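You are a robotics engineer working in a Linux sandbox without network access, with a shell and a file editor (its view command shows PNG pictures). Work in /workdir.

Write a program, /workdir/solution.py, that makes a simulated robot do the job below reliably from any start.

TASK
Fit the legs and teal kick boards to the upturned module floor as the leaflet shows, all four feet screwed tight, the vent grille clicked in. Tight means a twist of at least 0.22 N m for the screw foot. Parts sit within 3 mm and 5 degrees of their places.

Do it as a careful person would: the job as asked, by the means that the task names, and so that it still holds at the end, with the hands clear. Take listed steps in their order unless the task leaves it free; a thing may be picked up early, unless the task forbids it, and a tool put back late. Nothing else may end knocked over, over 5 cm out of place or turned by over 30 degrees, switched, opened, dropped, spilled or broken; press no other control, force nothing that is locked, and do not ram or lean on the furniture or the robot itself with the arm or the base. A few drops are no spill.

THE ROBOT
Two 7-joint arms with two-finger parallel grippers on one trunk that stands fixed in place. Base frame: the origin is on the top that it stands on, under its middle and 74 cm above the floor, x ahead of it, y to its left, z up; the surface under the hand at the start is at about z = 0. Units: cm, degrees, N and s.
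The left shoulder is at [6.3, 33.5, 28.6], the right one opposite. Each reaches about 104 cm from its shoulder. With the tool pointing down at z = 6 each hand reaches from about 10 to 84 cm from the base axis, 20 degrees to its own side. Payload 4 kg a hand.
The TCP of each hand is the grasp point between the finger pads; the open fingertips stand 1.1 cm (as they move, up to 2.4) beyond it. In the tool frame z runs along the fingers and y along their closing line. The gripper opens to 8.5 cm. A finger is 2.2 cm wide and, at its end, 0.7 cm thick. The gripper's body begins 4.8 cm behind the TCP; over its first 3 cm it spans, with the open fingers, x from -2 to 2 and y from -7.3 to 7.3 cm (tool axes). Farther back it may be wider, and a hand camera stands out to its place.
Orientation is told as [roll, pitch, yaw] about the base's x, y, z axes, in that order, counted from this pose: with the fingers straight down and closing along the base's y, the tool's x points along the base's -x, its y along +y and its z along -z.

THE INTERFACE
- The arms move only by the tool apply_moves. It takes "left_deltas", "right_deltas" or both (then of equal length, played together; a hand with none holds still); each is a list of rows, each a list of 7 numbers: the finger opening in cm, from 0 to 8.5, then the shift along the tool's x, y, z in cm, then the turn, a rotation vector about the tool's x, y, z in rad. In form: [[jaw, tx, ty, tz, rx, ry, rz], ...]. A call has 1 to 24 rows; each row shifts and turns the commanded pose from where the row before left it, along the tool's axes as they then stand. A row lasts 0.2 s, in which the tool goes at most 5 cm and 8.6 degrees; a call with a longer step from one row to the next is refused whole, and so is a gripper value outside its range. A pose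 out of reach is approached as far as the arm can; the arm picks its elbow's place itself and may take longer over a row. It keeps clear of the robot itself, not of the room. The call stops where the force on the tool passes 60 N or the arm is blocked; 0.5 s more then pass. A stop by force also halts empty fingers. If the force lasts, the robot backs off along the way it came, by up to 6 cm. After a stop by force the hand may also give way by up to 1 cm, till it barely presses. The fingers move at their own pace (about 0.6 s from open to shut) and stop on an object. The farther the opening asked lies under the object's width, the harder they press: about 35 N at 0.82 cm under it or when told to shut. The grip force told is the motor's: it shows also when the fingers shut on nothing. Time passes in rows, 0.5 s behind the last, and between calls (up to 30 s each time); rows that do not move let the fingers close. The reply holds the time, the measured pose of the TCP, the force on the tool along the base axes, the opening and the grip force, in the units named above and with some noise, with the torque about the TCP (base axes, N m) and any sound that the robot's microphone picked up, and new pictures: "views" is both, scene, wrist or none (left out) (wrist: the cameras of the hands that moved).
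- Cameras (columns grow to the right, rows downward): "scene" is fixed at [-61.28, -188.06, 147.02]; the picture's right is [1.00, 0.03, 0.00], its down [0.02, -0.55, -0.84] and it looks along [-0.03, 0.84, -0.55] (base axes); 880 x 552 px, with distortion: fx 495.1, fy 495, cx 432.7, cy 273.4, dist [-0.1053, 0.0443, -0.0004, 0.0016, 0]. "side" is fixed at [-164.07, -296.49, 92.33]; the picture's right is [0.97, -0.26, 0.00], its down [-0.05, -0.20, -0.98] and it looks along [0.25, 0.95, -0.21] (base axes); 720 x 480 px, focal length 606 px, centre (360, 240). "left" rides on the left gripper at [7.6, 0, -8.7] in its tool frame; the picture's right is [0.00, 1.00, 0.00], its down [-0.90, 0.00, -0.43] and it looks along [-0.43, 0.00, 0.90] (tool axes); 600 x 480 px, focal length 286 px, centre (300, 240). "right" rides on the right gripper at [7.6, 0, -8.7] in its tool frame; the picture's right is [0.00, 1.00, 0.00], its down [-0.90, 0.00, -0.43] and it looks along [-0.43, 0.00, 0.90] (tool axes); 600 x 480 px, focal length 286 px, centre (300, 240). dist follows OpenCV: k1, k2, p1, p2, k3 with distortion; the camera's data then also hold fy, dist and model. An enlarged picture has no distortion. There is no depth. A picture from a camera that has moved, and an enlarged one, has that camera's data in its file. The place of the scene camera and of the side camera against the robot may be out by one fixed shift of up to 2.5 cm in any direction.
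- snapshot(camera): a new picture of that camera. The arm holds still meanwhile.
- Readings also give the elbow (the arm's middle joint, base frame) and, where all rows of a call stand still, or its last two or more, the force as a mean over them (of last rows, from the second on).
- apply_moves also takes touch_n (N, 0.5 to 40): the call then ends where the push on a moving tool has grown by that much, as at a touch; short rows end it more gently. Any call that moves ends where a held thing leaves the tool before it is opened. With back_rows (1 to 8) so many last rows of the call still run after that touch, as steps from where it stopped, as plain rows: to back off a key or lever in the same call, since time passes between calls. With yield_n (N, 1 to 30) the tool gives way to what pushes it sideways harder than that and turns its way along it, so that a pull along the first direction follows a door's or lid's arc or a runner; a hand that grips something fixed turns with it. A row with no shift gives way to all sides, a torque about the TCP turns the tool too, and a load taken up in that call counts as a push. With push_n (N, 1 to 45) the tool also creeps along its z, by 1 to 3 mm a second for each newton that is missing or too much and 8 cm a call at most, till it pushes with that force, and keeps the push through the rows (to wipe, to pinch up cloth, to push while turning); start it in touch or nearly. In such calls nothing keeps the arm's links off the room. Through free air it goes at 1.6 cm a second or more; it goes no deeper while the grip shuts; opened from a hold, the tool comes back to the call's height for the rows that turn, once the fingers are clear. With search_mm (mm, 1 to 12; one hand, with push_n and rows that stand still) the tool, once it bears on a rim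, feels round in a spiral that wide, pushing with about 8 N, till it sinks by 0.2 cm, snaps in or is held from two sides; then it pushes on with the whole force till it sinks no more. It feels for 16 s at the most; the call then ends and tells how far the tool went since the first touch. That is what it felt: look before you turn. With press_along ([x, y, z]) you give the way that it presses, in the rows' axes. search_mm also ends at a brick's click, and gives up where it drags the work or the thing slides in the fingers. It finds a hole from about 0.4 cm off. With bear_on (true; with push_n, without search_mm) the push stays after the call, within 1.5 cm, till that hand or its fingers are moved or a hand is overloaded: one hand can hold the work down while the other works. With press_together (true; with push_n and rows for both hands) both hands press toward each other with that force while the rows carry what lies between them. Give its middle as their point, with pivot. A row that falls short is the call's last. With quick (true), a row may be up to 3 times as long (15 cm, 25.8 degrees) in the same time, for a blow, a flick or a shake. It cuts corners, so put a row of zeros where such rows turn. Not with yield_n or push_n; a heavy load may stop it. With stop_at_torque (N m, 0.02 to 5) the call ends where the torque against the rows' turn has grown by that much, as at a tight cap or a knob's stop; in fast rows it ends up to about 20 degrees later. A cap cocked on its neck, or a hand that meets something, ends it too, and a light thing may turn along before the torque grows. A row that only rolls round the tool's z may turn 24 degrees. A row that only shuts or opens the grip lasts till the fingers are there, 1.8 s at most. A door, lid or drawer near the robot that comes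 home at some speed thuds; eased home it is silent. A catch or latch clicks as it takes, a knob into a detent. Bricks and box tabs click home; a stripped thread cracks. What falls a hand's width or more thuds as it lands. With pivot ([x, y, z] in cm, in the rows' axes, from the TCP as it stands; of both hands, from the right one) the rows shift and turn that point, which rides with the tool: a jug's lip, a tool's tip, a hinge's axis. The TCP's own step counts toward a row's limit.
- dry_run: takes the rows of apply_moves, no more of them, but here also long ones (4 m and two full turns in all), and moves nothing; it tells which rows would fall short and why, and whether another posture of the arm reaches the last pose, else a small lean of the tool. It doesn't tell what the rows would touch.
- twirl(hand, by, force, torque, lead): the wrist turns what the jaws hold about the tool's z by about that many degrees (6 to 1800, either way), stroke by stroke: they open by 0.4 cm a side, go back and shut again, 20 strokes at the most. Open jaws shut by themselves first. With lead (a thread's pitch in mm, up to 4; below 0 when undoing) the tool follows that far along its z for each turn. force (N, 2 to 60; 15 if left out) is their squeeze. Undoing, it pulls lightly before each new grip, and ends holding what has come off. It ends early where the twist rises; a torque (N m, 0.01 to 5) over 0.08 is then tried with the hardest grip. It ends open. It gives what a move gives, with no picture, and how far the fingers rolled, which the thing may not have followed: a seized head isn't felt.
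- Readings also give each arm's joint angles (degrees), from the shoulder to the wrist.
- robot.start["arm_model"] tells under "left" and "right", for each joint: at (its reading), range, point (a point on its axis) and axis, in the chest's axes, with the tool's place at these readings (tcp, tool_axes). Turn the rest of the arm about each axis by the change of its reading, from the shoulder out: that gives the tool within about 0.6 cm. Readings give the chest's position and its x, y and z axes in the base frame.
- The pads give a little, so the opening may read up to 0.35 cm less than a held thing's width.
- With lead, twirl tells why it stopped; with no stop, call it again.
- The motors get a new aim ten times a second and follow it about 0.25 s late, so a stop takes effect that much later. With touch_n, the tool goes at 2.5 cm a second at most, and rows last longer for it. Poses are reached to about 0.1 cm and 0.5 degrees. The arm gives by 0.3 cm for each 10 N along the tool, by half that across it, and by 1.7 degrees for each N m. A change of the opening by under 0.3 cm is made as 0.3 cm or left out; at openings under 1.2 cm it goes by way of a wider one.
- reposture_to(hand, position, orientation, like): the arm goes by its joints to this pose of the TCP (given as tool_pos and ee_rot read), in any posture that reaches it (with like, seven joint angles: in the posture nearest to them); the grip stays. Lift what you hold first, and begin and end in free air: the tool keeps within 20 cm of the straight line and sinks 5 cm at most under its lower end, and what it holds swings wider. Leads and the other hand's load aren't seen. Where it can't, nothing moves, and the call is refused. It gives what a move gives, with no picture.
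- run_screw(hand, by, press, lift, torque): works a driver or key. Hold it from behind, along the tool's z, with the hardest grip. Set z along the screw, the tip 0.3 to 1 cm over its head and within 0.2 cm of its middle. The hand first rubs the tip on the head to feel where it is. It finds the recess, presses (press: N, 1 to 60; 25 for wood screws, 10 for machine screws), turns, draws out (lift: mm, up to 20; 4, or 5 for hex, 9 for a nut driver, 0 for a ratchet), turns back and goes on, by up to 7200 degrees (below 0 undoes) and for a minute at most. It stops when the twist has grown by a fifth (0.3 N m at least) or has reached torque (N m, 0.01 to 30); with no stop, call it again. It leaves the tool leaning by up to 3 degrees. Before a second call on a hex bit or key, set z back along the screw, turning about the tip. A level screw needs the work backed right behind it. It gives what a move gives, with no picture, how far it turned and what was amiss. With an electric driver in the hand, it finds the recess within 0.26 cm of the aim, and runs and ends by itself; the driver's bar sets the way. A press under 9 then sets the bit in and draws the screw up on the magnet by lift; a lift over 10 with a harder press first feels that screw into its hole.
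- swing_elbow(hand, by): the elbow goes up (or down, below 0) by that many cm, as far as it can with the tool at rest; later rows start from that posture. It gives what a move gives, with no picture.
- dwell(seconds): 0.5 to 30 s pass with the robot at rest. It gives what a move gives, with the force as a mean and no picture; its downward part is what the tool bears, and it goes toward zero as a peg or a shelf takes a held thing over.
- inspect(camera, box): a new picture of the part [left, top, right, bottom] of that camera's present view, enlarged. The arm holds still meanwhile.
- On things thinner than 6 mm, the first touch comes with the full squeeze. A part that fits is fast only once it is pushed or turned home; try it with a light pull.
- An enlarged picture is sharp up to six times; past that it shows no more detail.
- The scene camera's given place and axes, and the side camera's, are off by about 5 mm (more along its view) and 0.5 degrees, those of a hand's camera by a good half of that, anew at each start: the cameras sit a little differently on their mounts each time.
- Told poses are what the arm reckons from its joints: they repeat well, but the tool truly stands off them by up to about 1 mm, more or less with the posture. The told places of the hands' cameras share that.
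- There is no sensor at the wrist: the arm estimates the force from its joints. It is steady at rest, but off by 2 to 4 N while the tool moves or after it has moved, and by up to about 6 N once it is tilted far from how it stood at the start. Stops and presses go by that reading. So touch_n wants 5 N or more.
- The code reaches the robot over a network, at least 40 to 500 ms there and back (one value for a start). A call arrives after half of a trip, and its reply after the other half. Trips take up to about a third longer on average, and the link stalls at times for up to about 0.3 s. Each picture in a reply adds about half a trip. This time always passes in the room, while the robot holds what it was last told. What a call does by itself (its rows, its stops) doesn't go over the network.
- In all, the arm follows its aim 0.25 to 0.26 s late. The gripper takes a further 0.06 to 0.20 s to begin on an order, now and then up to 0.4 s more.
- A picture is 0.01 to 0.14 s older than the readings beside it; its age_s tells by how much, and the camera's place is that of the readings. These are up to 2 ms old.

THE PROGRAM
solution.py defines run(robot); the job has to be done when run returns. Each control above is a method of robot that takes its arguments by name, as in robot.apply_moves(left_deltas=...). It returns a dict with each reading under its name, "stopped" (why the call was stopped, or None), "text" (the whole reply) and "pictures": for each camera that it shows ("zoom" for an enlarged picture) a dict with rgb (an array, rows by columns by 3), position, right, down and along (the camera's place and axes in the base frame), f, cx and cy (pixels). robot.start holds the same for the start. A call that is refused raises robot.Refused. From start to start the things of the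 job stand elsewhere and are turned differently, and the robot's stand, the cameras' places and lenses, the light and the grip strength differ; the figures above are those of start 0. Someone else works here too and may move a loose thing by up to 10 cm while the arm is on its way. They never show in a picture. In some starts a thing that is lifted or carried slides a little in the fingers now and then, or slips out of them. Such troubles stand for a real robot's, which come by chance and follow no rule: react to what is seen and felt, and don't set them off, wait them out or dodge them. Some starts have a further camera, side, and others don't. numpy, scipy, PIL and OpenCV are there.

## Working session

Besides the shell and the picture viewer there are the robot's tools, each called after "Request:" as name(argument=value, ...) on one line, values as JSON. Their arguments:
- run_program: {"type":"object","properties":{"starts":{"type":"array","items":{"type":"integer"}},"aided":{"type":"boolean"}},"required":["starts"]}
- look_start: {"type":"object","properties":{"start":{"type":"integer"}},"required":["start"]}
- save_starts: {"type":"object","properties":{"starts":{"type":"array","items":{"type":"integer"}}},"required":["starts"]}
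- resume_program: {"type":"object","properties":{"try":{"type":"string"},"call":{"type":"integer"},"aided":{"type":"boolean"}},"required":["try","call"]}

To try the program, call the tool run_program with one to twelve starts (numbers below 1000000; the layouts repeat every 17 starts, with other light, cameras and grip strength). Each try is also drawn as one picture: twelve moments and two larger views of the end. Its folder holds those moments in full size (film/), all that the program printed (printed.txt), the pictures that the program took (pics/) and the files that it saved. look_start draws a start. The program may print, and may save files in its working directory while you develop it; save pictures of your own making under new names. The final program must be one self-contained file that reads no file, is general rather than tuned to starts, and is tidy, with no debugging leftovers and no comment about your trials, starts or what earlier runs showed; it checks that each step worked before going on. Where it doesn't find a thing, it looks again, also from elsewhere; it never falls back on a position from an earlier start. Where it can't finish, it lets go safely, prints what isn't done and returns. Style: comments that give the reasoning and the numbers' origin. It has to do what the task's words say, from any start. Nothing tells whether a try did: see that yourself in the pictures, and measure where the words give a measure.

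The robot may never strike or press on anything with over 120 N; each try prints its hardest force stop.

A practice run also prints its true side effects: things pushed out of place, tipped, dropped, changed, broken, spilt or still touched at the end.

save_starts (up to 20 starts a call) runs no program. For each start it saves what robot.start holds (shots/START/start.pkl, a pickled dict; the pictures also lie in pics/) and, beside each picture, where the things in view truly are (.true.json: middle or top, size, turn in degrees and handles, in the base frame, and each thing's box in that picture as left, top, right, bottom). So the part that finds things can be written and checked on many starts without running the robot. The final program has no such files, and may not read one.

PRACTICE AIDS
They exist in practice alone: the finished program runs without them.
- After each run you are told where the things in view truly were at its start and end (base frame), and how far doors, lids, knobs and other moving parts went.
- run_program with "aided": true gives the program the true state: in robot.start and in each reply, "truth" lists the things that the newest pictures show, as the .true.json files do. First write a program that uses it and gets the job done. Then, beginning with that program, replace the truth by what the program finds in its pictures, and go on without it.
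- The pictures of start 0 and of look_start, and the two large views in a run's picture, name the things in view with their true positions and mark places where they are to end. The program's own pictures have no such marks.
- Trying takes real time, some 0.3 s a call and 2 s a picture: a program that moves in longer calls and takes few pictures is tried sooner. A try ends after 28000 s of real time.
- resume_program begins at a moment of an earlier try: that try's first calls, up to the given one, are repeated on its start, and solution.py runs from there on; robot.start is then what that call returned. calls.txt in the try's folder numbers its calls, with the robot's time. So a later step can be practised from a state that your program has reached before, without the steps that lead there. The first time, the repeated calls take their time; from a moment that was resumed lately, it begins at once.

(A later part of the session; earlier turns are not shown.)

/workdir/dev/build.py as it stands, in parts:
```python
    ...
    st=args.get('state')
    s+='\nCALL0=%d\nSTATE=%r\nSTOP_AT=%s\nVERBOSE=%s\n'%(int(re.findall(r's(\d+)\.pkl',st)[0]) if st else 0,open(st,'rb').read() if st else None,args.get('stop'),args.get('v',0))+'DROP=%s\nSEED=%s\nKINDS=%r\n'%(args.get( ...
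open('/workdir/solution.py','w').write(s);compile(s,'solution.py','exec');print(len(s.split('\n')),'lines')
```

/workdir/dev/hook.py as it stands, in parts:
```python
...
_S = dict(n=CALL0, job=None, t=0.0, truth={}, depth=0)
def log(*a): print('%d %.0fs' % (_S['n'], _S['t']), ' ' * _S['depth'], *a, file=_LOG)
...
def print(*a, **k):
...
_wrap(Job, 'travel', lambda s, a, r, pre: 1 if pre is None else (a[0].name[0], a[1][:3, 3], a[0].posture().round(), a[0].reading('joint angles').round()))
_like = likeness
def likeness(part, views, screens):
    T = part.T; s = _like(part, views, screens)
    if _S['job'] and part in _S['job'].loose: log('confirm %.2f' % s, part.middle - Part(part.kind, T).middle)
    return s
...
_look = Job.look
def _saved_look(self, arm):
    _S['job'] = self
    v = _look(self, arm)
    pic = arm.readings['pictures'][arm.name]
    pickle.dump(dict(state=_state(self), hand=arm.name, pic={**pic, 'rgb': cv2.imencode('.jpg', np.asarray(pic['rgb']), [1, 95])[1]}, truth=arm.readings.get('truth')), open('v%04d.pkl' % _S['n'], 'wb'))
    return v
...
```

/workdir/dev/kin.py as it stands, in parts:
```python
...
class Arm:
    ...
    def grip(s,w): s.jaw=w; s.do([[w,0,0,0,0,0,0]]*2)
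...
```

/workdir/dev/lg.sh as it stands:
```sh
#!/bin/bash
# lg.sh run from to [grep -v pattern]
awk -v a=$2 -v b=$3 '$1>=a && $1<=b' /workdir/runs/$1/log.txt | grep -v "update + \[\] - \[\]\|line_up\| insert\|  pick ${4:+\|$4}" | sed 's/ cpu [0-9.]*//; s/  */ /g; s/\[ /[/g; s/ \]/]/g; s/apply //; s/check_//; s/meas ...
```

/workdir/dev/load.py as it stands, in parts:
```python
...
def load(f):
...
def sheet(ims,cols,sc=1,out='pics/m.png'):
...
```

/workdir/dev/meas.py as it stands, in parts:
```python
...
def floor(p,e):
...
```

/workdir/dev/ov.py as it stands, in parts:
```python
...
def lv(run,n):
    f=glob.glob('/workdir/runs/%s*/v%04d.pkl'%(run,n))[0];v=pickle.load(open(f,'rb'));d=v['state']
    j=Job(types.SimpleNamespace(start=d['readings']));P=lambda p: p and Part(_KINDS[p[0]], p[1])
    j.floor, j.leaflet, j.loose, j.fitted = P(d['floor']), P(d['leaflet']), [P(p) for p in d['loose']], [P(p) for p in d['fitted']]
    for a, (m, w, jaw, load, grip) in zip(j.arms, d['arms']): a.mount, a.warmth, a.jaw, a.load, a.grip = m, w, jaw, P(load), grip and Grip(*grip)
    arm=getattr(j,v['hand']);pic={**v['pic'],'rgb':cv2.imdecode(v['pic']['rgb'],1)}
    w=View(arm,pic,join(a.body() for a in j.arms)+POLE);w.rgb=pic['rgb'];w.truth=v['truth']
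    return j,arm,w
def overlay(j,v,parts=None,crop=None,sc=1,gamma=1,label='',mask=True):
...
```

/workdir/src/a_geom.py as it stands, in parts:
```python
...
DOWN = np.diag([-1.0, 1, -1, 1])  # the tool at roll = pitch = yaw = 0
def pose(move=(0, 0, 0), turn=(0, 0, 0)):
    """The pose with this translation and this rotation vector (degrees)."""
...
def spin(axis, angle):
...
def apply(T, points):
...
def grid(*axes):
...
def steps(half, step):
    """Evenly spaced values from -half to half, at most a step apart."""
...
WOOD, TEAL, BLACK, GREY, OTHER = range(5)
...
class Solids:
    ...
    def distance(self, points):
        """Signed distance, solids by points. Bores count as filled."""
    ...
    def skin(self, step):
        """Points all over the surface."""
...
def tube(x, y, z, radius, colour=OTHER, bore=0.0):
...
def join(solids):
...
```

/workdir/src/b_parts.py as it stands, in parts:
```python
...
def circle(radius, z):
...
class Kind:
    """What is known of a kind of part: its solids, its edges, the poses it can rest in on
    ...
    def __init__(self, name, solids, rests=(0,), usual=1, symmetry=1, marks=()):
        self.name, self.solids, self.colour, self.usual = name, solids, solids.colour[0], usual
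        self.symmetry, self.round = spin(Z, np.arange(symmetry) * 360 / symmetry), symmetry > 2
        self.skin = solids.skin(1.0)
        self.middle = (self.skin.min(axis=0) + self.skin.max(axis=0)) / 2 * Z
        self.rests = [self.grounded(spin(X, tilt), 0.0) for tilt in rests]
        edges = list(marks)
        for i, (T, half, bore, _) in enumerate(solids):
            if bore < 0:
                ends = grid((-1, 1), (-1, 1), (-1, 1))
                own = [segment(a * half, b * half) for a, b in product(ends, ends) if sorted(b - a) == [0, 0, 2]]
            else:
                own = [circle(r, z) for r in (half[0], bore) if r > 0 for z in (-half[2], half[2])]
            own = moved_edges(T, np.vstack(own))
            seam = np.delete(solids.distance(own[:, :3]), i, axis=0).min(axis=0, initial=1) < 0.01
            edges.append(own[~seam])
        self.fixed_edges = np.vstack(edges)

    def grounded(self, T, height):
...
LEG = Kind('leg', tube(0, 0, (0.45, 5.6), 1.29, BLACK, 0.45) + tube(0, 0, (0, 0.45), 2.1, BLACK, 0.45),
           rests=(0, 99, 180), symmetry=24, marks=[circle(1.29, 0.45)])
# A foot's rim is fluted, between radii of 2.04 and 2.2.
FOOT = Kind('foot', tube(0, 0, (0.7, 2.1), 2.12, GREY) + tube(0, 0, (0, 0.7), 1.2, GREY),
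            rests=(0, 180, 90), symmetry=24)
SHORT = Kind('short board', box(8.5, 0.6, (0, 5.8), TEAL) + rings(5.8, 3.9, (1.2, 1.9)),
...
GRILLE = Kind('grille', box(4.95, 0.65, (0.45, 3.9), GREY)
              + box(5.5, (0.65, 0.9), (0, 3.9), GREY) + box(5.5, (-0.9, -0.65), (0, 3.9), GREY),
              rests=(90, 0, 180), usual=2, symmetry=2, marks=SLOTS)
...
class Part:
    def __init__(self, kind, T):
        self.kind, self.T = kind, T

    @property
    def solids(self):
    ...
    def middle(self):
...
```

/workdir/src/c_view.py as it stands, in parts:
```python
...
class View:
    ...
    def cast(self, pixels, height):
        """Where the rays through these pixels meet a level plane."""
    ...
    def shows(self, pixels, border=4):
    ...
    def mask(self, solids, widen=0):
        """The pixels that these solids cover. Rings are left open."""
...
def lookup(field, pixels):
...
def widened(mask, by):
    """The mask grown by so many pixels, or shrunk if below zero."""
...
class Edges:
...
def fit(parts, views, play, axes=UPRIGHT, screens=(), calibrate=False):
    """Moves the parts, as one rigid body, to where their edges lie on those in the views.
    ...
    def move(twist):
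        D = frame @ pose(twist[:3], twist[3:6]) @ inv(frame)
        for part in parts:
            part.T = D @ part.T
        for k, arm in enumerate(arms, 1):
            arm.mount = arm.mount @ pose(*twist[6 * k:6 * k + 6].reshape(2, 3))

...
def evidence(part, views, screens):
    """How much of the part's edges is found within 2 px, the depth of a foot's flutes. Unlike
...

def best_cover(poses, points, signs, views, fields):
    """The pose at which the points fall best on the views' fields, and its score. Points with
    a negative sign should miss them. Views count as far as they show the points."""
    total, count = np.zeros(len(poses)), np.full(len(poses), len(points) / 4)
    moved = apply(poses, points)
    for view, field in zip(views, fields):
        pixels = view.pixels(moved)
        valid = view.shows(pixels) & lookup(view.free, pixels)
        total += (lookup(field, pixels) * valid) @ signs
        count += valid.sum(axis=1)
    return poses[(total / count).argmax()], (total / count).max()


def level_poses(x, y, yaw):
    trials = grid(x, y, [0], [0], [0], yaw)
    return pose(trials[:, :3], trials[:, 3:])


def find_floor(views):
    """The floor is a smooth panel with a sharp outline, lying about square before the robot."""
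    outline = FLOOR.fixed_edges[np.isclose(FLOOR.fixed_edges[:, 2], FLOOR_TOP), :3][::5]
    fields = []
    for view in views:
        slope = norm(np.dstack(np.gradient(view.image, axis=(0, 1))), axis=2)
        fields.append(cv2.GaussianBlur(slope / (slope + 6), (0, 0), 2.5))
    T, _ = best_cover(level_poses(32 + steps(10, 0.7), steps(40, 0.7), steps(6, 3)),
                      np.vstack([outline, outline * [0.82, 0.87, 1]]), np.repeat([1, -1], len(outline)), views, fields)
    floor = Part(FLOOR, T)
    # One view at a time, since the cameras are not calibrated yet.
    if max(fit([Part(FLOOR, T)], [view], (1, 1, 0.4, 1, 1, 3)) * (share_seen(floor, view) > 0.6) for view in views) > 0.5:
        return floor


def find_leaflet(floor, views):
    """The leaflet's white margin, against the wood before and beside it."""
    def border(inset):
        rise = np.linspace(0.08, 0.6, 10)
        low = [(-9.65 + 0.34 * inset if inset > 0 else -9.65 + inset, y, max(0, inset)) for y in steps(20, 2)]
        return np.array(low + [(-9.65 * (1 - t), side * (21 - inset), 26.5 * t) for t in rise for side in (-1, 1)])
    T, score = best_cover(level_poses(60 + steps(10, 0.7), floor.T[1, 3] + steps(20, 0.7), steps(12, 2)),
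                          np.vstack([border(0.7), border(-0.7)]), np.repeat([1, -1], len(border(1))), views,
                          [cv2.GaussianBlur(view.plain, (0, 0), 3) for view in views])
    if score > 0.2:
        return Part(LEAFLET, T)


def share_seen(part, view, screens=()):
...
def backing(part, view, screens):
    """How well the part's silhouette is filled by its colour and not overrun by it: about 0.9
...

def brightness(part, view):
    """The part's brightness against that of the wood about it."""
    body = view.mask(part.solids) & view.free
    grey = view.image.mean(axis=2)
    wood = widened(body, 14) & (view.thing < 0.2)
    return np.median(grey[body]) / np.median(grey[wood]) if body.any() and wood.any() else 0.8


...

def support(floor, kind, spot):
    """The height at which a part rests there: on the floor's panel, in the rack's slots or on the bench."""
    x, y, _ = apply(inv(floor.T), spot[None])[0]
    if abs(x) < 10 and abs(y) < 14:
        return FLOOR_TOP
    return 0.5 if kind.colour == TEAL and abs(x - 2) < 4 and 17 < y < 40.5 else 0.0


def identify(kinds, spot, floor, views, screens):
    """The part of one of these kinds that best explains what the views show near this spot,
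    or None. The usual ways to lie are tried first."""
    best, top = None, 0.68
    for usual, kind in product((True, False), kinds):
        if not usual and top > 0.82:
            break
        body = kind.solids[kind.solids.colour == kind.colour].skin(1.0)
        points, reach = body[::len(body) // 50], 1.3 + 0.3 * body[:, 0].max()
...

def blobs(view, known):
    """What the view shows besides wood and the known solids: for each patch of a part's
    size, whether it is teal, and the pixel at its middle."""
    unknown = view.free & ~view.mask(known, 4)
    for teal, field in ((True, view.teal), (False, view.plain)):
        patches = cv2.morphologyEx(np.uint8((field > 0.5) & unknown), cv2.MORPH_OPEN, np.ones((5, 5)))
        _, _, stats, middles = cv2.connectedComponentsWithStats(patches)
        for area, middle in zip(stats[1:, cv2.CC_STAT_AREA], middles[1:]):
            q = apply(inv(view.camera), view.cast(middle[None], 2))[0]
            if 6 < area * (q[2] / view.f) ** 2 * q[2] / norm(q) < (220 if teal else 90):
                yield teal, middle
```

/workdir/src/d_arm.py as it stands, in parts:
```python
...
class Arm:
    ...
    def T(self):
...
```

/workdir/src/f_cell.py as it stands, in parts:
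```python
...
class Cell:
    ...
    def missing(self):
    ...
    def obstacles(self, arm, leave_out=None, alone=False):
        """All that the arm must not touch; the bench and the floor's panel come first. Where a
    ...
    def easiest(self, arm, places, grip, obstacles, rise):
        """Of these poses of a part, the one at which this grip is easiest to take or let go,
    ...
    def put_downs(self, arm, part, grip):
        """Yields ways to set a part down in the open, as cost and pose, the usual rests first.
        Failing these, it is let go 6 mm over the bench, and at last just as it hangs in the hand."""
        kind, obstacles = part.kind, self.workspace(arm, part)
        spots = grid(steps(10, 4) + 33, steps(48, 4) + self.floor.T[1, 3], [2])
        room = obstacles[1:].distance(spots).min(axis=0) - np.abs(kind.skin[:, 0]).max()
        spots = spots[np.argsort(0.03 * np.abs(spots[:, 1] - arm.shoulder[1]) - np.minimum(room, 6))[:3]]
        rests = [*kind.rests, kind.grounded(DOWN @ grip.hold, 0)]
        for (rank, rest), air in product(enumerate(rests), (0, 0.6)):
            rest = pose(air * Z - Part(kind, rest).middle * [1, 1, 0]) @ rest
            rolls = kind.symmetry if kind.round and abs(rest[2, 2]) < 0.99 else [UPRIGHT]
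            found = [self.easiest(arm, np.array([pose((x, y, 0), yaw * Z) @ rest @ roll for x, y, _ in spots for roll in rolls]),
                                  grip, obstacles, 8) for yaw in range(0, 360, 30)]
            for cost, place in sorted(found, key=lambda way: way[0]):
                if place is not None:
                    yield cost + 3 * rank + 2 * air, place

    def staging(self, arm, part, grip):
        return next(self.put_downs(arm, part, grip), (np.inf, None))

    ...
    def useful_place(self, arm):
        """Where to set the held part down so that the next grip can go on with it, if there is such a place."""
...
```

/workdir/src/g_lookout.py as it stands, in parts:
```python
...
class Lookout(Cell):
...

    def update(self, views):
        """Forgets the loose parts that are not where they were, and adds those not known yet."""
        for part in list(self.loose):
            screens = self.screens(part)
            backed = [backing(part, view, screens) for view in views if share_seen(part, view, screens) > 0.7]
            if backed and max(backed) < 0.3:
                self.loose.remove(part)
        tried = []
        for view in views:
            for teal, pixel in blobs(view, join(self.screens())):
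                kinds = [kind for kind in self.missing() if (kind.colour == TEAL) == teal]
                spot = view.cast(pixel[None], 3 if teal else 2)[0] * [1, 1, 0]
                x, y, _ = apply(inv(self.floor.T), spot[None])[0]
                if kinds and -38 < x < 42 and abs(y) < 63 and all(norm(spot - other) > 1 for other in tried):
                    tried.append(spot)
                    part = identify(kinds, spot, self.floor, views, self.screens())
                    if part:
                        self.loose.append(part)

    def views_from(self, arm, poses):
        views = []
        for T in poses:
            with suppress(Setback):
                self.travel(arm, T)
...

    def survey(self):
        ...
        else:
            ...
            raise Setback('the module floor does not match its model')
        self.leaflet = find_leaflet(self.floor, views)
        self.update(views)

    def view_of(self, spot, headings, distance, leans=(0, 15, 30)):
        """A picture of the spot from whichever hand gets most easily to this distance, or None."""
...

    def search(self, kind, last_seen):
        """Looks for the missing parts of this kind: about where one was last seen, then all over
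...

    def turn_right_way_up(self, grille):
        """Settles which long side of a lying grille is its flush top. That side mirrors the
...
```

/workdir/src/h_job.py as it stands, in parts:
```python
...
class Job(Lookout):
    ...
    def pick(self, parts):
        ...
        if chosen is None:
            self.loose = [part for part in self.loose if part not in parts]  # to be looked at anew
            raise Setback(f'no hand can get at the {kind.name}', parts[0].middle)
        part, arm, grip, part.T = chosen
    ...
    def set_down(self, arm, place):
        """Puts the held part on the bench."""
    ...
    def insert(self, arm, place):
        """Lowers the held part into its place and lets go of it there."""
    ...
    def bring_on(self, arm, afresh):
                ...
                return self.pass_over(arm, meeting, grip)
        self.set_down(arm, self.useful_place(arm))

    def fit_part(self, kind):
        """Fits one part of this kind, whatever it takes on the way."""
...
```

```bash
cd /workdir && dev/lg.sh 023_start10 150 168 "floor m" | cut -c1-170; dev/lg.sh 023_start15 340 400 "floor m\|touch_n': 1[02]" | cut -c1-170; python dev/ov.py 023_start10 164 166 170 172
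```

```text
150 296s hold m 0.87 d [0.01 0. 0.04] [-0.05 0.03 0.04] at [32.59 -18.52 4.76]
153 299s in_place short board True [0.03 -0.01 0.08 0.63]
153 299s === fit_part short board
153 299s choose [34.53 15.52 3.4] left grip [0. 0. 5.65] [0. 0. -1.] q [-31. 29. 126. 0. 25. -32.]
155 304s travel l [34.53 15.52 12.15] [-32. 20. 123. 0. 37. -32.] [39. 20. 10. 123. -5. 38. -26.]
156 305s confirm 0.93 [-0.05 -0.04 0.]
158 309s . l 9 {'touch_n': 10.0} [34.42 15.47 6.17] F [-1.7 -1.2 1.9] w 3.2 
161 312s hold m 0.92 d [0.02 -0.01 -0.08] [0.6 0.64 0.14] at [34.4 15.5 11.57]
162 316s . l 24 {} [33.78 11.98 16.99] F [-0.7 -0.5 1.4] w 0.0 stopped in row 13 (left hand): the held thing left the tool; the commanded pose is now the measured one 
162 316s PRINT Trying again: the short board slipped out of the fingers.
163 317s travel l [33.81 11.98 26.] [-37. 8. 107. 0. 65. 53.] [30. 9. -8. 106. 2. 65. 51.]
164 318s update + [('short board', [28.7, 10.8, 0.6], 0.0)] - []
164 318s choose None
164 318s PRINT Trying again: no hand can get at the short board.
165 322s travel l [28.72 10.8 26.] [-44. 5. 111. -0. 65. 46.] [34. 5. -11. 111. 1. 65. 45.]
166 323s update + [('short board', [28.9, 10.9, 0.6], 0.0)] - []
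166 323s choose None
166 323s PRINT Trying again: no hand can get at the short board.
167 326s travel l [28.87 10.93 26.] [-44. 5. 111. 0. 64. 46.] [34. 5. -11. 111. 1. 64. 45.]
168 327s update + [('short board', [28.9, 10.9, 0.6], 0.0)] - []
168 327s choose None
168 327s PRINT Trying again: no hand can get at the short board.
341 1282s choose [39. -48.99 1.05] right grip [0. 0. 2.92] [0. 0. -1.] q [-26. 35. 122. 0. 23. 4.]
343 1288s travel r [39. -48.99 8.92] [-26. 27. 119. 0. 34. 4.] [-18. 28. 11. 119. -9. 35. 5.]
344 1288s confirm 0.84 [-0.15 0.04 -0.]
348 1295s . r 2 {} [38.81 -48.88 10.85] F [-0.5 -0.2 -1.8] w 0.0 stopped in row 2 (right hand): the held thing left the tool; the commanded pose is now the measured one 
348 1295s PRINT Trying again: the foot slipped out of the fingers.
349 1297s travel r [38.82 -48.88 26.] [-26. 10. 104. -0. 65. 19.] [-12. 10. 16. 104. -3. 65. -15.]
350 1298s update + [('foot', [36.4, -56.1, 1.0], 1.0)] - []
350 1298s choose [36.35 -56.13 1.05] right grip [-0.46 0. 3.13] [0.26 0. -0.97] q [-36. 44. 102. -2. 49. -4.]
352 1302s travel r [38.1 -57.14 8.93] [-36. 39. 97. -2. 60. -5.] [-27. 39. 14. 97. -7. 60. 13.]
353 1303s confirm 0.78 [0.22 -0.27 -0.]
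358 1311s hold m 0.49 d [-0.19 0.02 0.38] [-0.04 -4.9 0.01] at [36.36 -56.24 8.7]
358 1311s useful_place right
358 1311s choose None
358 1311s choose None
358 1311s choose None
358 1311s choose None
358 1311s choose None
358 1311s choose None
358 1311s choose None
358 1311s choose None
358 1311s choose None
358 1311s choose None
358 1311s choose None
358 1311s choose None
358 1311s set_down right 
359 1325s travel r [31.01 -49.53 11.5] [-42. 21. 124. 11. 42. 39.] [-23. 22. 24. 124. -23. 45. -26.]
360 1326s hold m 0.46 d [0.02 0.01 -0.] [0. -0.29 0.] at [30.89 -49.02 9.1]
362 1332s . r 8 {'touch_n': 8.0} [31.1 -49.54 3.47] F [-0.3 -0.7 -0.2] w 4.18 
364 1335s choose [31. -48.99 1.05] right grip [-0.46 0. 3.13] [0.26 0. -0.97] q [-32. 38. 119. -1. 38. -1.]
366 1340s travel r [32.75 -50. 8.93] [-32. 31. 114. -0. 50. -1.] [-22. 31. 13. 114. -8. 50. 10.]
367 1341s confirm 0.79 [0.36 0.08 -0.]
372 1349s hold m 0.59 d [-0.41 0.03 0.83] [0.02 -29.9 -0.01] at [30.83 -48.62 8.26]
372 1349s useful_place right
372 1349s choose None
372 1349s choose None
372 1349s choose None
372 1349s choose None
372 1349s choose None
372 1349s choose None
372 1349s choose None
372 1349s choose None
372 1349s choose None
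372 1349s choose None
372 1349s choose None
372 1349s choose None
372 1349s set_down right 
373 1362s travel r [38.59 -49.19 11.99] [-38. 21. 125. 27. 32. -92.] [-43. 21. -6. 124. -24. 31. 88.]
374 1364s hold m 0.65 d [0.01 -0. -0.] [0.02 -0.03 0.01] at [39.06 -48.96 9.11]
376 1370s . r 9 {'touch_n': 8.0} [38.63 -49.28 4.1] F [-0.8 2.6 4.8] w 4.18 
378 1373s choose [39. -48.99 1.05] right grip [-0.46 0. 3.13] [0.26 0. -0.97] q [-27. 42. 105. 1. 47. 2.]
380 1378s travel r [40.75 -50. 8.93] [-27. 38. 100. 1. 58. 2.] [-19. 38. 12. 100. -9. 59. 6.]
381 1379s confirm 0.79 [-0.32 -0.49 -0.]
386 1387s hold m 0.57 d [-0.12 0.03 0.42] [-0.02 -4.36 0.02] at [38.45 -49.42 8.73]
386 1387s useful_place right
386 1387s choose None
386 1387s choose None
386 1387s choose None
386 1387s choose None
386 1387s choose None
386 1387s choose None
386 1387s choose None
386 1387s choose None
386 1387s choose None
386 1387s choose None
386 1387s choose None
386 1387s choose None
386 1387s set_down right 
387 1400s travel r [31.45 -49.21 11.55] [-32. 24. 119. -0. 47. -2.] [-22. 24. 14. 120. -6. 48. 10.]
388 1401s hold m 0.49 d [-0.01 0.03 -0.] [0.03 -0.11 -0.01] at [31.02 -49.07 9.]
390 1407s . r 9 {'touch_n': 8.0} [31.44 -49.16 3.5] F [-1.2 2.9 -2.6] w 4.18 
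392 1409s choose [31. -48.99 1.05] right grip [-0.46 0. 3.13] [0.26 0. -0.97] q [-32. 38. 119. -1. 38. -1.]
394 1413s travel r [32.75 -50. 8.93] [-32. 31. 114. -1. 50. -1.] [-22. 31. 13. 115. -7. 50. 10.]
395 1414s confirm 0.81 [0. 0.07 -0.]
400 1422s hold m 0.50 d [-0. 0.04 0.82] [0.07 19.64 -0.03] at [30.86 -48.83 8.18]
400 1422s useful_place right
400 1422s choose None
400 1422s choose None
400 1422s choose None
400 1422s choose None
400 1422s choose None
400 1422s choose None
400 1422s choose None
400 1422s choose None
400 1422s choose None
400 1422s choose None
400 1422s choose None
400 1422s choose None
400 1422s set_down right 
```

View /workdir/pics/m.png

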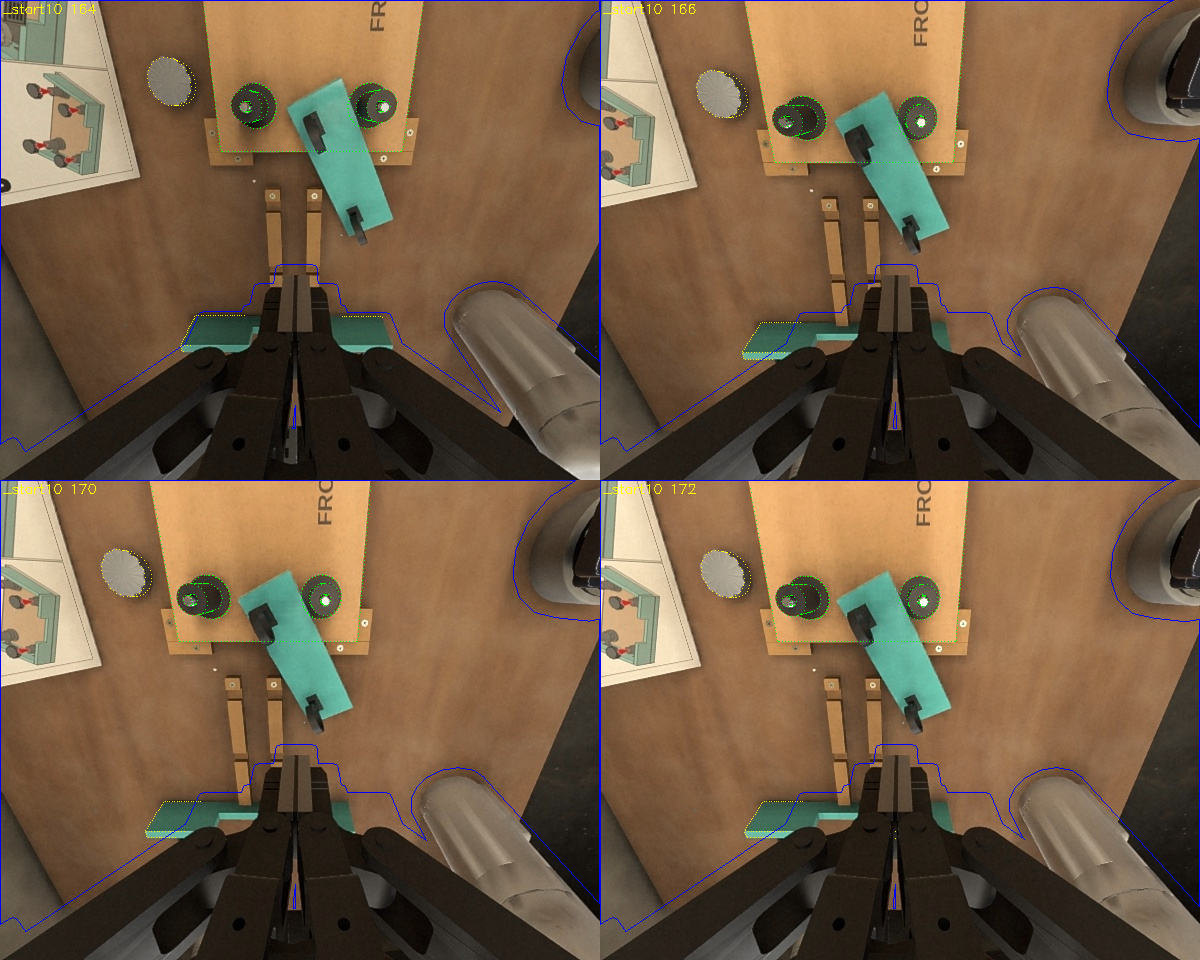

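```bash
cd /workdir && python dev/ov.py 023_start15 353 358 367 372 386 400 crop=170,160,430,400 sc=1.6 cols=3 g=0.8
```

```text
(no output)
```

View /workdir/pics/m.png

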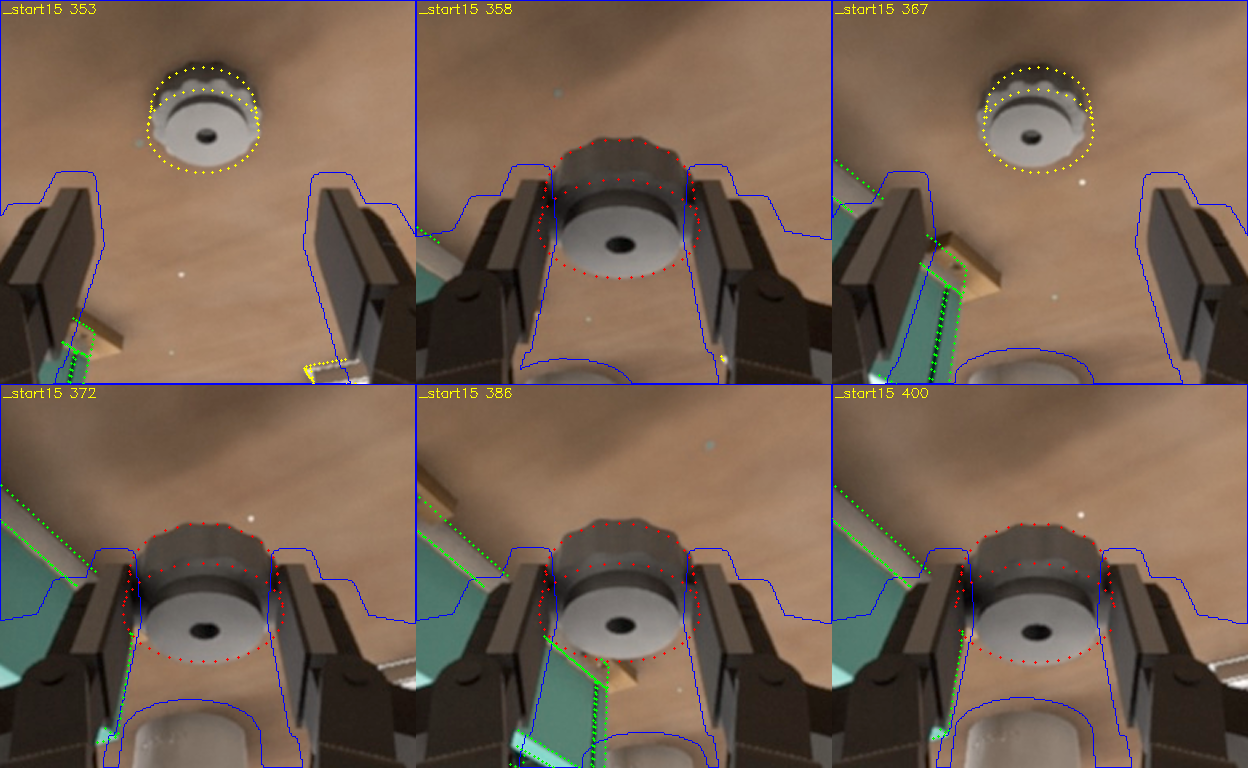

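```bash
cd /workdir && sed -i "s#f=glob.glob('/workdir/runs/%s\*/v%04d.pkl'%(run,n))\[0\]#f=(glob.glob('/workdir/runs/%s/v%04d.pkl'%(run,n))+glob.glob('/workdir/runs/%s*/v%04d.pkl'%(run,n)))[0]#" dev/ov.py && cat > dev/f3.py <<'E'
__name__='x';exec(open('/workdir/dev/ov.py').read())
res=[]
V=[lv('023_start15',n) for n in (353,367,381,395)]
for hub,h,bore in product((1.5,1.6,1.7),(0.6,0.7,0.8),(0.35,0.42)):
    K=Kind('foot',tube(0,0,(h,2.1),2.12,GREY)+tube(0,0,(0,h),hub,GREY,bore),rests=(180,),symmetry=24);s=0;ps=[]
    for j,arm,v in V:
        p0=min((p for p in j.loose if p.kind is FOOT),key=lambda p:norm(p.middle-arm.T[:3,3]))
        p=Part(K,pose(p0.middle*[1,1,0])@K.rests[0]);m=fit([p],[v],(1,1,0,0,0,0));s+=m/4;ps.append(p)
    res.append((s,hub,h,bore,ps))
res.sort(key=lambda r:-r[0])
for r in res[:5]: print(np.round(r[:4],2))
sheet([overlay(j,v,[p],crop=(240,180,360,290),sc=3.5,mask=False) for (j,a,v),p in zip(V,res[0][4])][:3],3)
E
python dev/f3.py
```

```text
[0.75 1.6  0.6  0.35]
[0.75 1.6  0.6  0.42]
[0.71 1.6  0.8  0.42]
[0.71 1.6  0.8  0.35]
[0.7  1.6  0.7  0.35]
```

View /workdir/pics/m.png

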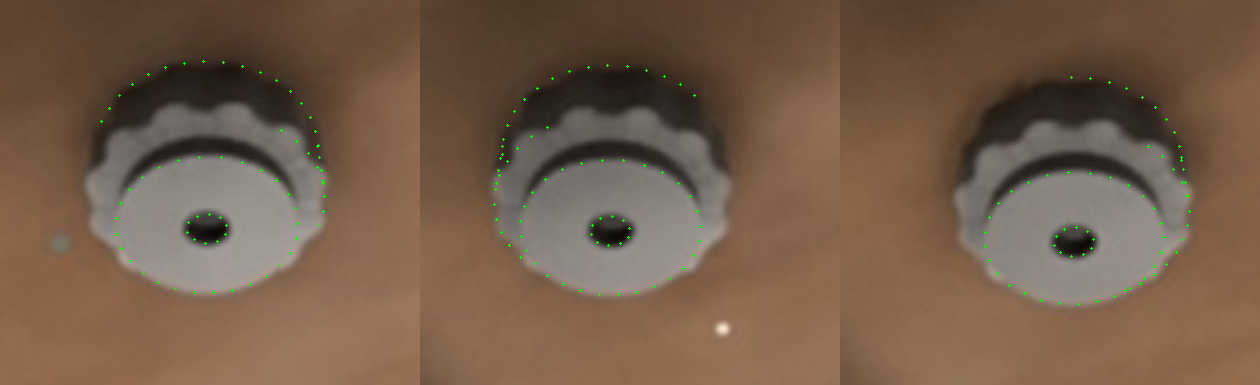

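```bash
cd /workdir && cat > dev/ed.py <<'E'
def sub(f,a,b):
    s=open(f).read();assert s.count(a)==1,(f,a,s.count(a));open(f,'w').write(s.replace(a,b))
def between(f,a,b,new):
    s=open(f).read();i=s.index(a);k=s.index(b,i) if b else len(s);open(f,'w').write(s[:i]+new+s[k:])
E
python - <<'E'
exec(open('dev/ed.py').read())
sub('src/b_parts.py',"""tube(0, 0, (0.7, 2.1), 2.12, GREY) + tube(0, 0, (0, 0.7), 1.2, GREY),
            rests=(0, 180, 90), symmetry=24)""","""tube(0, 0, (0.6, 2.1), 2.12, GREY) + tube(0, 0, (0, 0.6), 1.6, GREY, 0.4),
            rests=(0, 180, 90), symmetry=24, marks=[circle(1.6, 0.6)])""")
sub('src/b_parts.py',"""        self.rests = [self.grounded""","""        body = solids[solids.colour == self.colour].skin(1.0)
        self.dots = body[np.linspace(0, len(body) - 1, 50).astype(int)]  # where it shows its colour
        self.rests = [self.grounded""")
sub('src/b_parts.py',"""        self.kind, self.T = kind, T
""","""        self.kind, self.T = kind, T
        self.doubtful = False  # whether it wants a closer look before it is taken
""")
between('src/c_view.py',"def best_cover(","def level_poses",'''def cover(poses, points, views, fields, signs=1.0):
    """For each pose, how well the points fall on the views' fields. Points with a negative
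    sign should miss them. Views count as far as they show the points."""
    total, count = np.zeros(len(poses)), np.full(len(poses), len(points) / 4)
    moved = apply(poses, points)
    for view, field in zip(views, fields):
        pixels = view.pixels(moved)
        valid = view.shows(pixels) & lookup(view.free, pixels)
        total += (lookup(field, pixels) * valid * signs).sum(axis=1)
        count += valid.sum(axis=1)
    return total / count


def best_cover(poses, *what):
    scores = cover(poses, *what)
    return poses[scores.argmax()], scores.max()


''')
sub('src/c_view.py',"np.vstack([outline, outline * [0.82, 0.87, 1]]), np.repeat([1, -1], len(outline)), views, fields)","np.vstack([outline, outline * [0.82, 0.87, 1]]), views, fields, np.repeat([1, -1], len(outline)))")
sub('src/c_view.py',"""np.vstack([border(0.7), border(-0.7)]), np.repeat([1, -1], len(border(1))), views,
                          [cv2.GaussianBlur(view.plain, (0, 0), 3) for view in views])""","""np.vstack([border(0.7), border(-0.7)]), views,
                          [cv2.GaussianBlur(view.plain, (0, 0), 3) for view in views], np.repeat([1, -1], len(border(1))))""")
between('src/c_view.py',"def brightness(part, view):","def support(",'''def off_shade(part, views):
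    """Whether the part is too light for a leg or too dark for the rest. Legs show about half
    the brightness of the wood about them, feet nearly one and a half times it."""
    def brightness(view):
        body, grey = view.mask(part.solids) & view.free, view.image.mean(axis=2)
        wood = widened(body, 14) & (view.thing < 0.2)
        return np.median(grey[body]) / np.median(grey[wood]) if body.any() and wood.any() else 0.8
    light = np.median([brightness(view) for view in views])
    return light > 1 if part.kind is LEG else light < 0.65


def likeness(part, views, screens, play=(1, 1, 0, 0, 0, 8)):
    """Fits a part to the views, as a rule along a level top, and tells how well it explains them (0 to 1)."""
    match = fit([part], views, play, screens=screens)
    return 0.6 * np.median([backing(part, view, screens) for view in views]) + 0.4 * match - 0.3 * off_shade(part, views)


''')
between('src/c_view.py',"def identify(","def blobs(",'''def resting(kind, rests, spot, floor, views, screens):
    """Yields the part in each of these rests, where its silhouette fits best near the spot,
    with the views that show it."""
    reach = 1.3 + 0.3 * kind.dots[:, 0].max()
    shifts = steps(reach, max(0.6, reach / 6))
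    for rest in rests:
        centred = pose(support(floor, kind, spot) * Z - Part(kind, rest).middle * [1, 1, 0]) @ rest
        near = sorted((v for v in views if share_seen(Part(kind, pose(spot * [1, 1, 0]) @ centred), v, screens) > 0.5),
                      key=lambda v: norm(v.eye - spot))[:5]
        turns = [0] if kind.round and abs(rest[2, 2]) > 0.99 else np.arange(0, 360, 10)
        T, score = best_cover(level_poses(spot[0] + shifts, spot[1] + shifts, turns) @ centred, kind.dots, near,
                              [cv2.GaussianBlur(v.field(kind.colour), (0, 0), 2) for v in near])
        if score > 0.4:
            # The silhouette hardly tells a part from the same turned end for end; its edges do.
            about = pose(Part(kind, T).middle)
            T = kind.grounded(T, support(floor, kind, about[:3, 3]))
            for turn in (0, 180) if len(turns) > 1 and kind is not GRILLE else (0,):
                yield Part(kind, about @ spin(Z, turn) @ inv(about) @ T), near


def identify(kinds, spot, floor, views, screens):
    """The part of one of these kinds, lying as it usually does, that best explains what the
    views show near this spot; or None."""
    found = [(likeness(part, near, screens), part) for kind in kinds
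             for part, near in resting(kind, kind.rests[:kind.usual], spot, floor, views, screens)]
    score, part = max(found, key=lambda pair: pair[0], default=(0, None))
    return part if score > 0.68 else None


def tumbled(kind, spot, views, screens, chance, count=1500):
    """The part in a dozen quite different attitudes, each where its silhouette fits the views.
    Many poses drawn at random climb side by side, in ever smaller steps."""
    known = join(screens)
    masks = [view.mask(known[known.colour != WOOD], 2) for view in views]  # these tell nothing either way
    fields = [cv2.GaussianBlur(np.where(mask, 0.55, view.field(kind.colour)), (0, 0), 2.5) for view, mask in zip(views, masks)]
    T = pose(spot * [1, 1, 0] + chance.uniform((-3, -3, 1), (3, 3, 8), (count, 3)), chance.normal(size=(count, 3)) * 120)
    dots, score = kind.dots - kind.middle, np.zeros(count)
    for step in np.geomspace(2, 0.1, 60):
        trial = T @ pose(chance.normal(size=(count, 3)) * step * 0.6, chance.normal(size=(count, 3)) * step * 8)
        scores = cover(trial, dots, views, fields) + np.minimum(apply(trial, dots)[..., 2].min(axis=1), 0)
        T[scores > score], score = trial[scores > score], np.maximum(score, scores)
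    T, parts = T[np.argsort(-score)], []
    while len(T) and len(parts) < 12:
        parts.append(Part(kind, T[0] @ pose(-kind.middle)))
        axes = [2] if kind.round else [0, 1, 2]
        T = T[((T[:, :3, axes] * T[0, :3, axes].T).sum(axis=1) < np.cos(np.radians(22))).any(axis=1)]
    return parts


def recognise(kind, spot, floor, views, screens, chance):
    """The part near this spot, however it lies, from close views of it from several sides; or None.
    It lies in a plain rest unless another attitude fits clearly better."""
    propped = tumbled(kind, spot, views, screens, chance)
    guesses = [(part, (1, 1, 0, 0, 0, 8), 1.2) for part, _ in resting(kind, kind.rests, propped[0].middle, floor, views, screens)]
    best, top = None, 0
    for part, play, odds in guesses + [(part, (0.7, 0.7, 0.7, 12, 12, 12), 1) for part in propped]:
        fit([part], views, play, screens=screens)
        like = likeness(part, views, screens, np.multiply(play, 0.4))
        score = odds * like ** 3 * evidence(part, views, screens)
        if like > 0.6 and score > top:
            best, top = part, score
    return best


''')
sub('src/c_view.py',"(T[:, :3, axes] * T[0, :3, axes].T).sum(axis=1)","(T[:, :3, axes] * T[:1, :3, axes]).sum(axis=1)")

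between('src/g_lookout.py',"    def update(self, views):","    def views_from",'''    def strange(self, view):
        """Yields the spots on the bench where the view shows something not known, each with the
        missing kinds of its colour."""
        for teal, pixel in blobs(view, join(self.screens())):
            spot = view.cast(pixel[None], 3 if teal else 2)[0]
            if -8 < spot[0] < 76 and abs(spot[1] - self.floor.T[1, 3]) < 75:
                yield spot, [kind for kind in self.missing() if (kind.colour == TEAL) == teal]

    def update(self, views, sure=False):
        """Forgets the loose parts that are not where they were, and adds those not known yet."""
        for part in list(self.loose):
            screens = self.screens(part)
            backed = [backing(part, view, screens) for view in views if share_seen(part, view, screens) > 0.7]
            if backed and max(backed) < 0.3:
                self.loose.remove(part)
        tried = []
        for view in views:
            for spot, kinds in self.strange(view):
                if all(norm(spot - other) > 1 for other in tried):
                    tried.append(spot)
                    part = identify(kinds, spot, self.floor, views, self.screens())
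                    if part:
                        part.doubtful = not sure
                        self.loose.append(part)

''')
sub('src/g_lookout.py',"""        self.leaflet = find_leaflet(self.floor, views)
        self.update(views)""","""        self.leaflet = find_leaflet(self.floor, views)
        self.update(views, sure=True)""")
between('src/g_lookout.py',"    def search(self, kind, last_seen):","    def turn_right_way_up",'''    def examine(self, kind, spot):
        """Looks at a spot from three sides, and adds the part of this kind that lies there, if any."""
        first = np.degrees(np.arctan2(spot[1], spot[0])) + self.chance.uniform(-30, 30)
        views = [self.view_of(spot, first + turn + np.array([0, -25, 25]), 11 + kind.dots[:, 0].max(), (15, 30, 0))
                 for turn in (-115, 0, 115)]
        views = [view for view in views if view]
        part = recognise(kind, spot, self.floor, views, self.screens(), self.chance) if views else None
        if part:
            self.loose.append(part)

    def search(self, kind, last_seen):
        """Makes sure of the parts of this kind. Missing ones are looked for about where one was
        last seen, then all over the bench, and then once more from the other side."""
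        stops = grid((16, 32, 48), self.floor.T[1, 3] + steps(50, 20), [0])
        stops = [last_seen * [1, 1, 0]] * 3 + sorted(stops, key=lambda stop: norm(stop - last_seen))
        leads, tried = [], []
        for i, stop in enumerate(stops * 2):
            for part in [part for part in self.loose if part.kind is kind and part.doubtful]:
                self.loose.remove(part)
                leads.insert(0, part.middle)
            for spot in leads:
                if kind in self.missing() and sum(norm(spot - other) < 4 for other in tried) < 2:
                    tried.append(spot)
                    self.examine(kind, spot)
            if kind not in self.missing():
                return
            view, leads = self.view_of(stop, 90 + 180 * i + np.array([0, -45, 45]), 26), []
            if view:
                self.leaflet = self.leaflet or find_leaflet(self.floor, [view])
                self.update([view])
                leads = sorted((spot for spot, kinds in self.strange(view) if kind in kinds), key=lambda spot: norm(spot - stop))

''')
between('src/f_cell.py',"        spots = grid(steps(10, 4) + 33","    def staging(",'''        # Spots near the middle line are within both arms' reach.
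        free, spots = grid((31, 35, 39, 43), steps(52, 4), [2]), []
        room = obstacles[1:].distance(free).min(axis=0) - kind.dots[:, 0].max()
        for spot in free[np.argsort(0.05 * np.abs(free[:, 1]) - np.minimum(room, 6))]:
            if len(spots) < 3 and all(norm(spot - other) > 11 for other in spots):
                spots.append(spot)
        rests = [*kind.rests, kind.grounded(DOWN @ grip.hold, 0)]
        for (rank, rest), air, (x, y, _) in product(enumerate(rests), (0, 0.6), spots):
            rest = pose(air * Z - Part(kind, rest).middle * [1, 1, 0]) @ rest
            rolls = kind.symmetry[:None if kind.round else 1]
            found = [self.easiest(arm, pose((x, y, 0), yaw * Z) @ rest @ rolls, grip, obstacles, 8)
                     for yaw in range(0, 1 if kind.round and abs(rest[2, 2]) > 0.99 else 360, 30)]
            for cost, place in sorted(found, key=lambda way: way[0]):
                if place is not None and obstacles[2:].distance(apply(place, kind.skin)).min() > 0.8:
                    yield cost + 3 * rank + 2 * air, place

''')
sub('src/h_job.py',"""            self.loose = [part for part in self.loose if part not in parts]  # to be looked at anew
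""","""            for part in parts:
                part.doubtful = True
""")
sub('src/h_job.py',"""        self.set_down(arm, self.useful_place(arm))

    def fit_part""","""        arm.load.doubtful = afresh
        self.set_down(arm, self.useful_place(arm))

    def fit_part""")
sub('dev/hook.py',"_like = likeness","""_rec = recognise
def recognise(kind, spot, floor, views, screens, chance):
    t = time.process_time(); p = _rec(kind, spot, floor, views, screens, chance)
    log('recognise', kind.name, spot.round(1), len(views), p and (p.middle.round(2), p.T[2, :3].round(2)), 'cpu %.1f' % (time.process_time() - t))
    pickle.dump(dict(kind=kind.name, spot=spot, T=p and p.T, views=_S['looks'][-len(views):]), open('r%04d.pkl' % _S['n'], 'wb'))
    return p
_like = likeness""")
sub('dev/hook.py',"def likeness(part, views, screens):\n    T = part.T; s = _like(part, views, screens)","def likeness(part, views, screens, *a):\n    T = part.T; s = _like(part, views, screens, *a)")
sub('dev/hook.py',"    v = _look(self, arm)\n","    v = _look(self, arm); _S.setdefault('looks', []).append(_S['n'])\n")
E
cat dev/s3.py | head -30; python dev/build.py state=runs/023_start10/s0153.pkl stop=7
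```

```text
exec(open('dev/load.py').read())
_l=likeness
def likeness(p,*a):
    s=_l(p,*a);log.append((p,s));return s
for f in RUNS:
    if len(sys.argv)>1 and not any(f.endswith('start%s/survey.pkl'%a) for a in sys.argv[1:]): continue
    c,V,P=load(f);tf=[p for p in P if p.kind is FLOOR][0];c.floor=fl=Part(FLOOR,tf.T);c.leaflet=[p for p in P if p.kind is LEAFLET][0]
    W=[v for v in V if v.tag in('low','high','first')]
    m=fit([fl],W,(1,1,0,0,0,1),calibrate=True);t=time.time();log=[]
    c.discover(W);out=''
    for p in c.loose:
        q=min(P,key=lambda q:norm(q.middle-p.middle));a=[a for r,a in log if r is p][0]
        ang=min(gap(p.T@S,q.T)[1] for S in p.kind.symmetry)
        out+=' %s%s %.0f/%.0f/%.0f'%(p.kind.name[:2],'' if q.kind is p.kind else '!!',10*norm(q.middle-p.middle),ang,a*100)
    rej=sorted([(round(a,2),p.kind.name[:2]) for p,a in log if p not in c.loose])[::-1][:3]
    print(f.split('/')[-2][9:],'%.0fs'%(time.time()-t),len(log),[k.name for k in c.missing()],out,[(float(a),b) for a,b in rej])
    if len(sys.argv)>1:
        for p,a in log: print(p.kind.name,p.middle,turn_of(p.T).round(),np.array(a),p in c.loose)
1747 lines
```

Request:
resume_program(try="023_start10", call=153)

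```text
start 10: the program ran to its end; ended at 1066 s after 240 calls; force stops 0; side effects: none; picture: runs/024_start10/film.png
truly, at the start (base frame, cm): plinth leg middle [45.9, -43.7, 2.8], turned 134.0 degrees; plinth leg middle [2.8, -20.5, 2.8], turned 77.0 degrees; plinth leg middle [46.6, -27.8, 2.8], turned 151.0 degrees; plinth leg middle [21.6, -42.3, 2.8], turned -60.0 degrees; short kick board middle [34.5, 18.0, 3.4], turned 0.0 degrees; short kick board middle [34.5, 27.0, 3.4], turned 0.0 degrees; long kick board middle [35.5, 35.8, 3.4], turned 0.0 degrees; screw foot middle [46.7, 2.2, 1.1], turned -97.0 degrees; screw foot middle [47.2, -16.4, 1.1], turned -60.0 degrees; screw foot middle [25.9, -29.5, 1.1], turned 57.0 degrees; screw foot middle [37.6, -54.6, 1.1], turned -95.0 degrees; vent grille middle [38.5, -35.2, 0.9], turned 80.0 degrees; plinth leaflet middle [62.4, -9.0, 13.3], turned -90.0 degrees; module floor middle [32.5, -5.0, 4.3], turned -90.0 degrees
truly, at the end (base frame, cm): plinth leg middle [26.6, 4.5, 4.6], turned -152.0 degrees; plinth leg middle [38.2, 4.6, 4.6], turned 47.0 degrees; plinth leg middle [38.3, -14.4, 4.6], turned 151.0 degrees; plinth leg middle [26.6, -14.4, 4.6], turned 23.0 degrees; short kick board middle [31.7, 11.6, 3.9], turned -4.0 degrees; short kick board middle [32.5, -15.8, 4.7], turned 0.0 degrees; long kick board middle [39.3, 55.3, 1.6], turned -1.0 degrees; screw foot middle [46.7, 2.2, 1.1], turned -97.0 degrees; screw foot middle [47.2, -16.4, 1.1], turned -60.0 degrees; screw foot middle [25.9, -29.5, 1.1], turned 57.0 degrees; screw foot middle [37.6, -54.6, 1.1], turned -95.0 degrees; vent grille middle [38.5, -35.2, 0.9], turned 80.0 degrees
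[162] the short board slipped out of the fingers.
[191] the fingers missed the short board.
[194] the short board is not where it was.
[278] the long board did not go in.
[292] the long board did not go in.
[309] the long board did not go in.
[392] Stopped: a long board could not be fitted. Not fitted: 1 x long board, 4 x foot, 1 x grill
```

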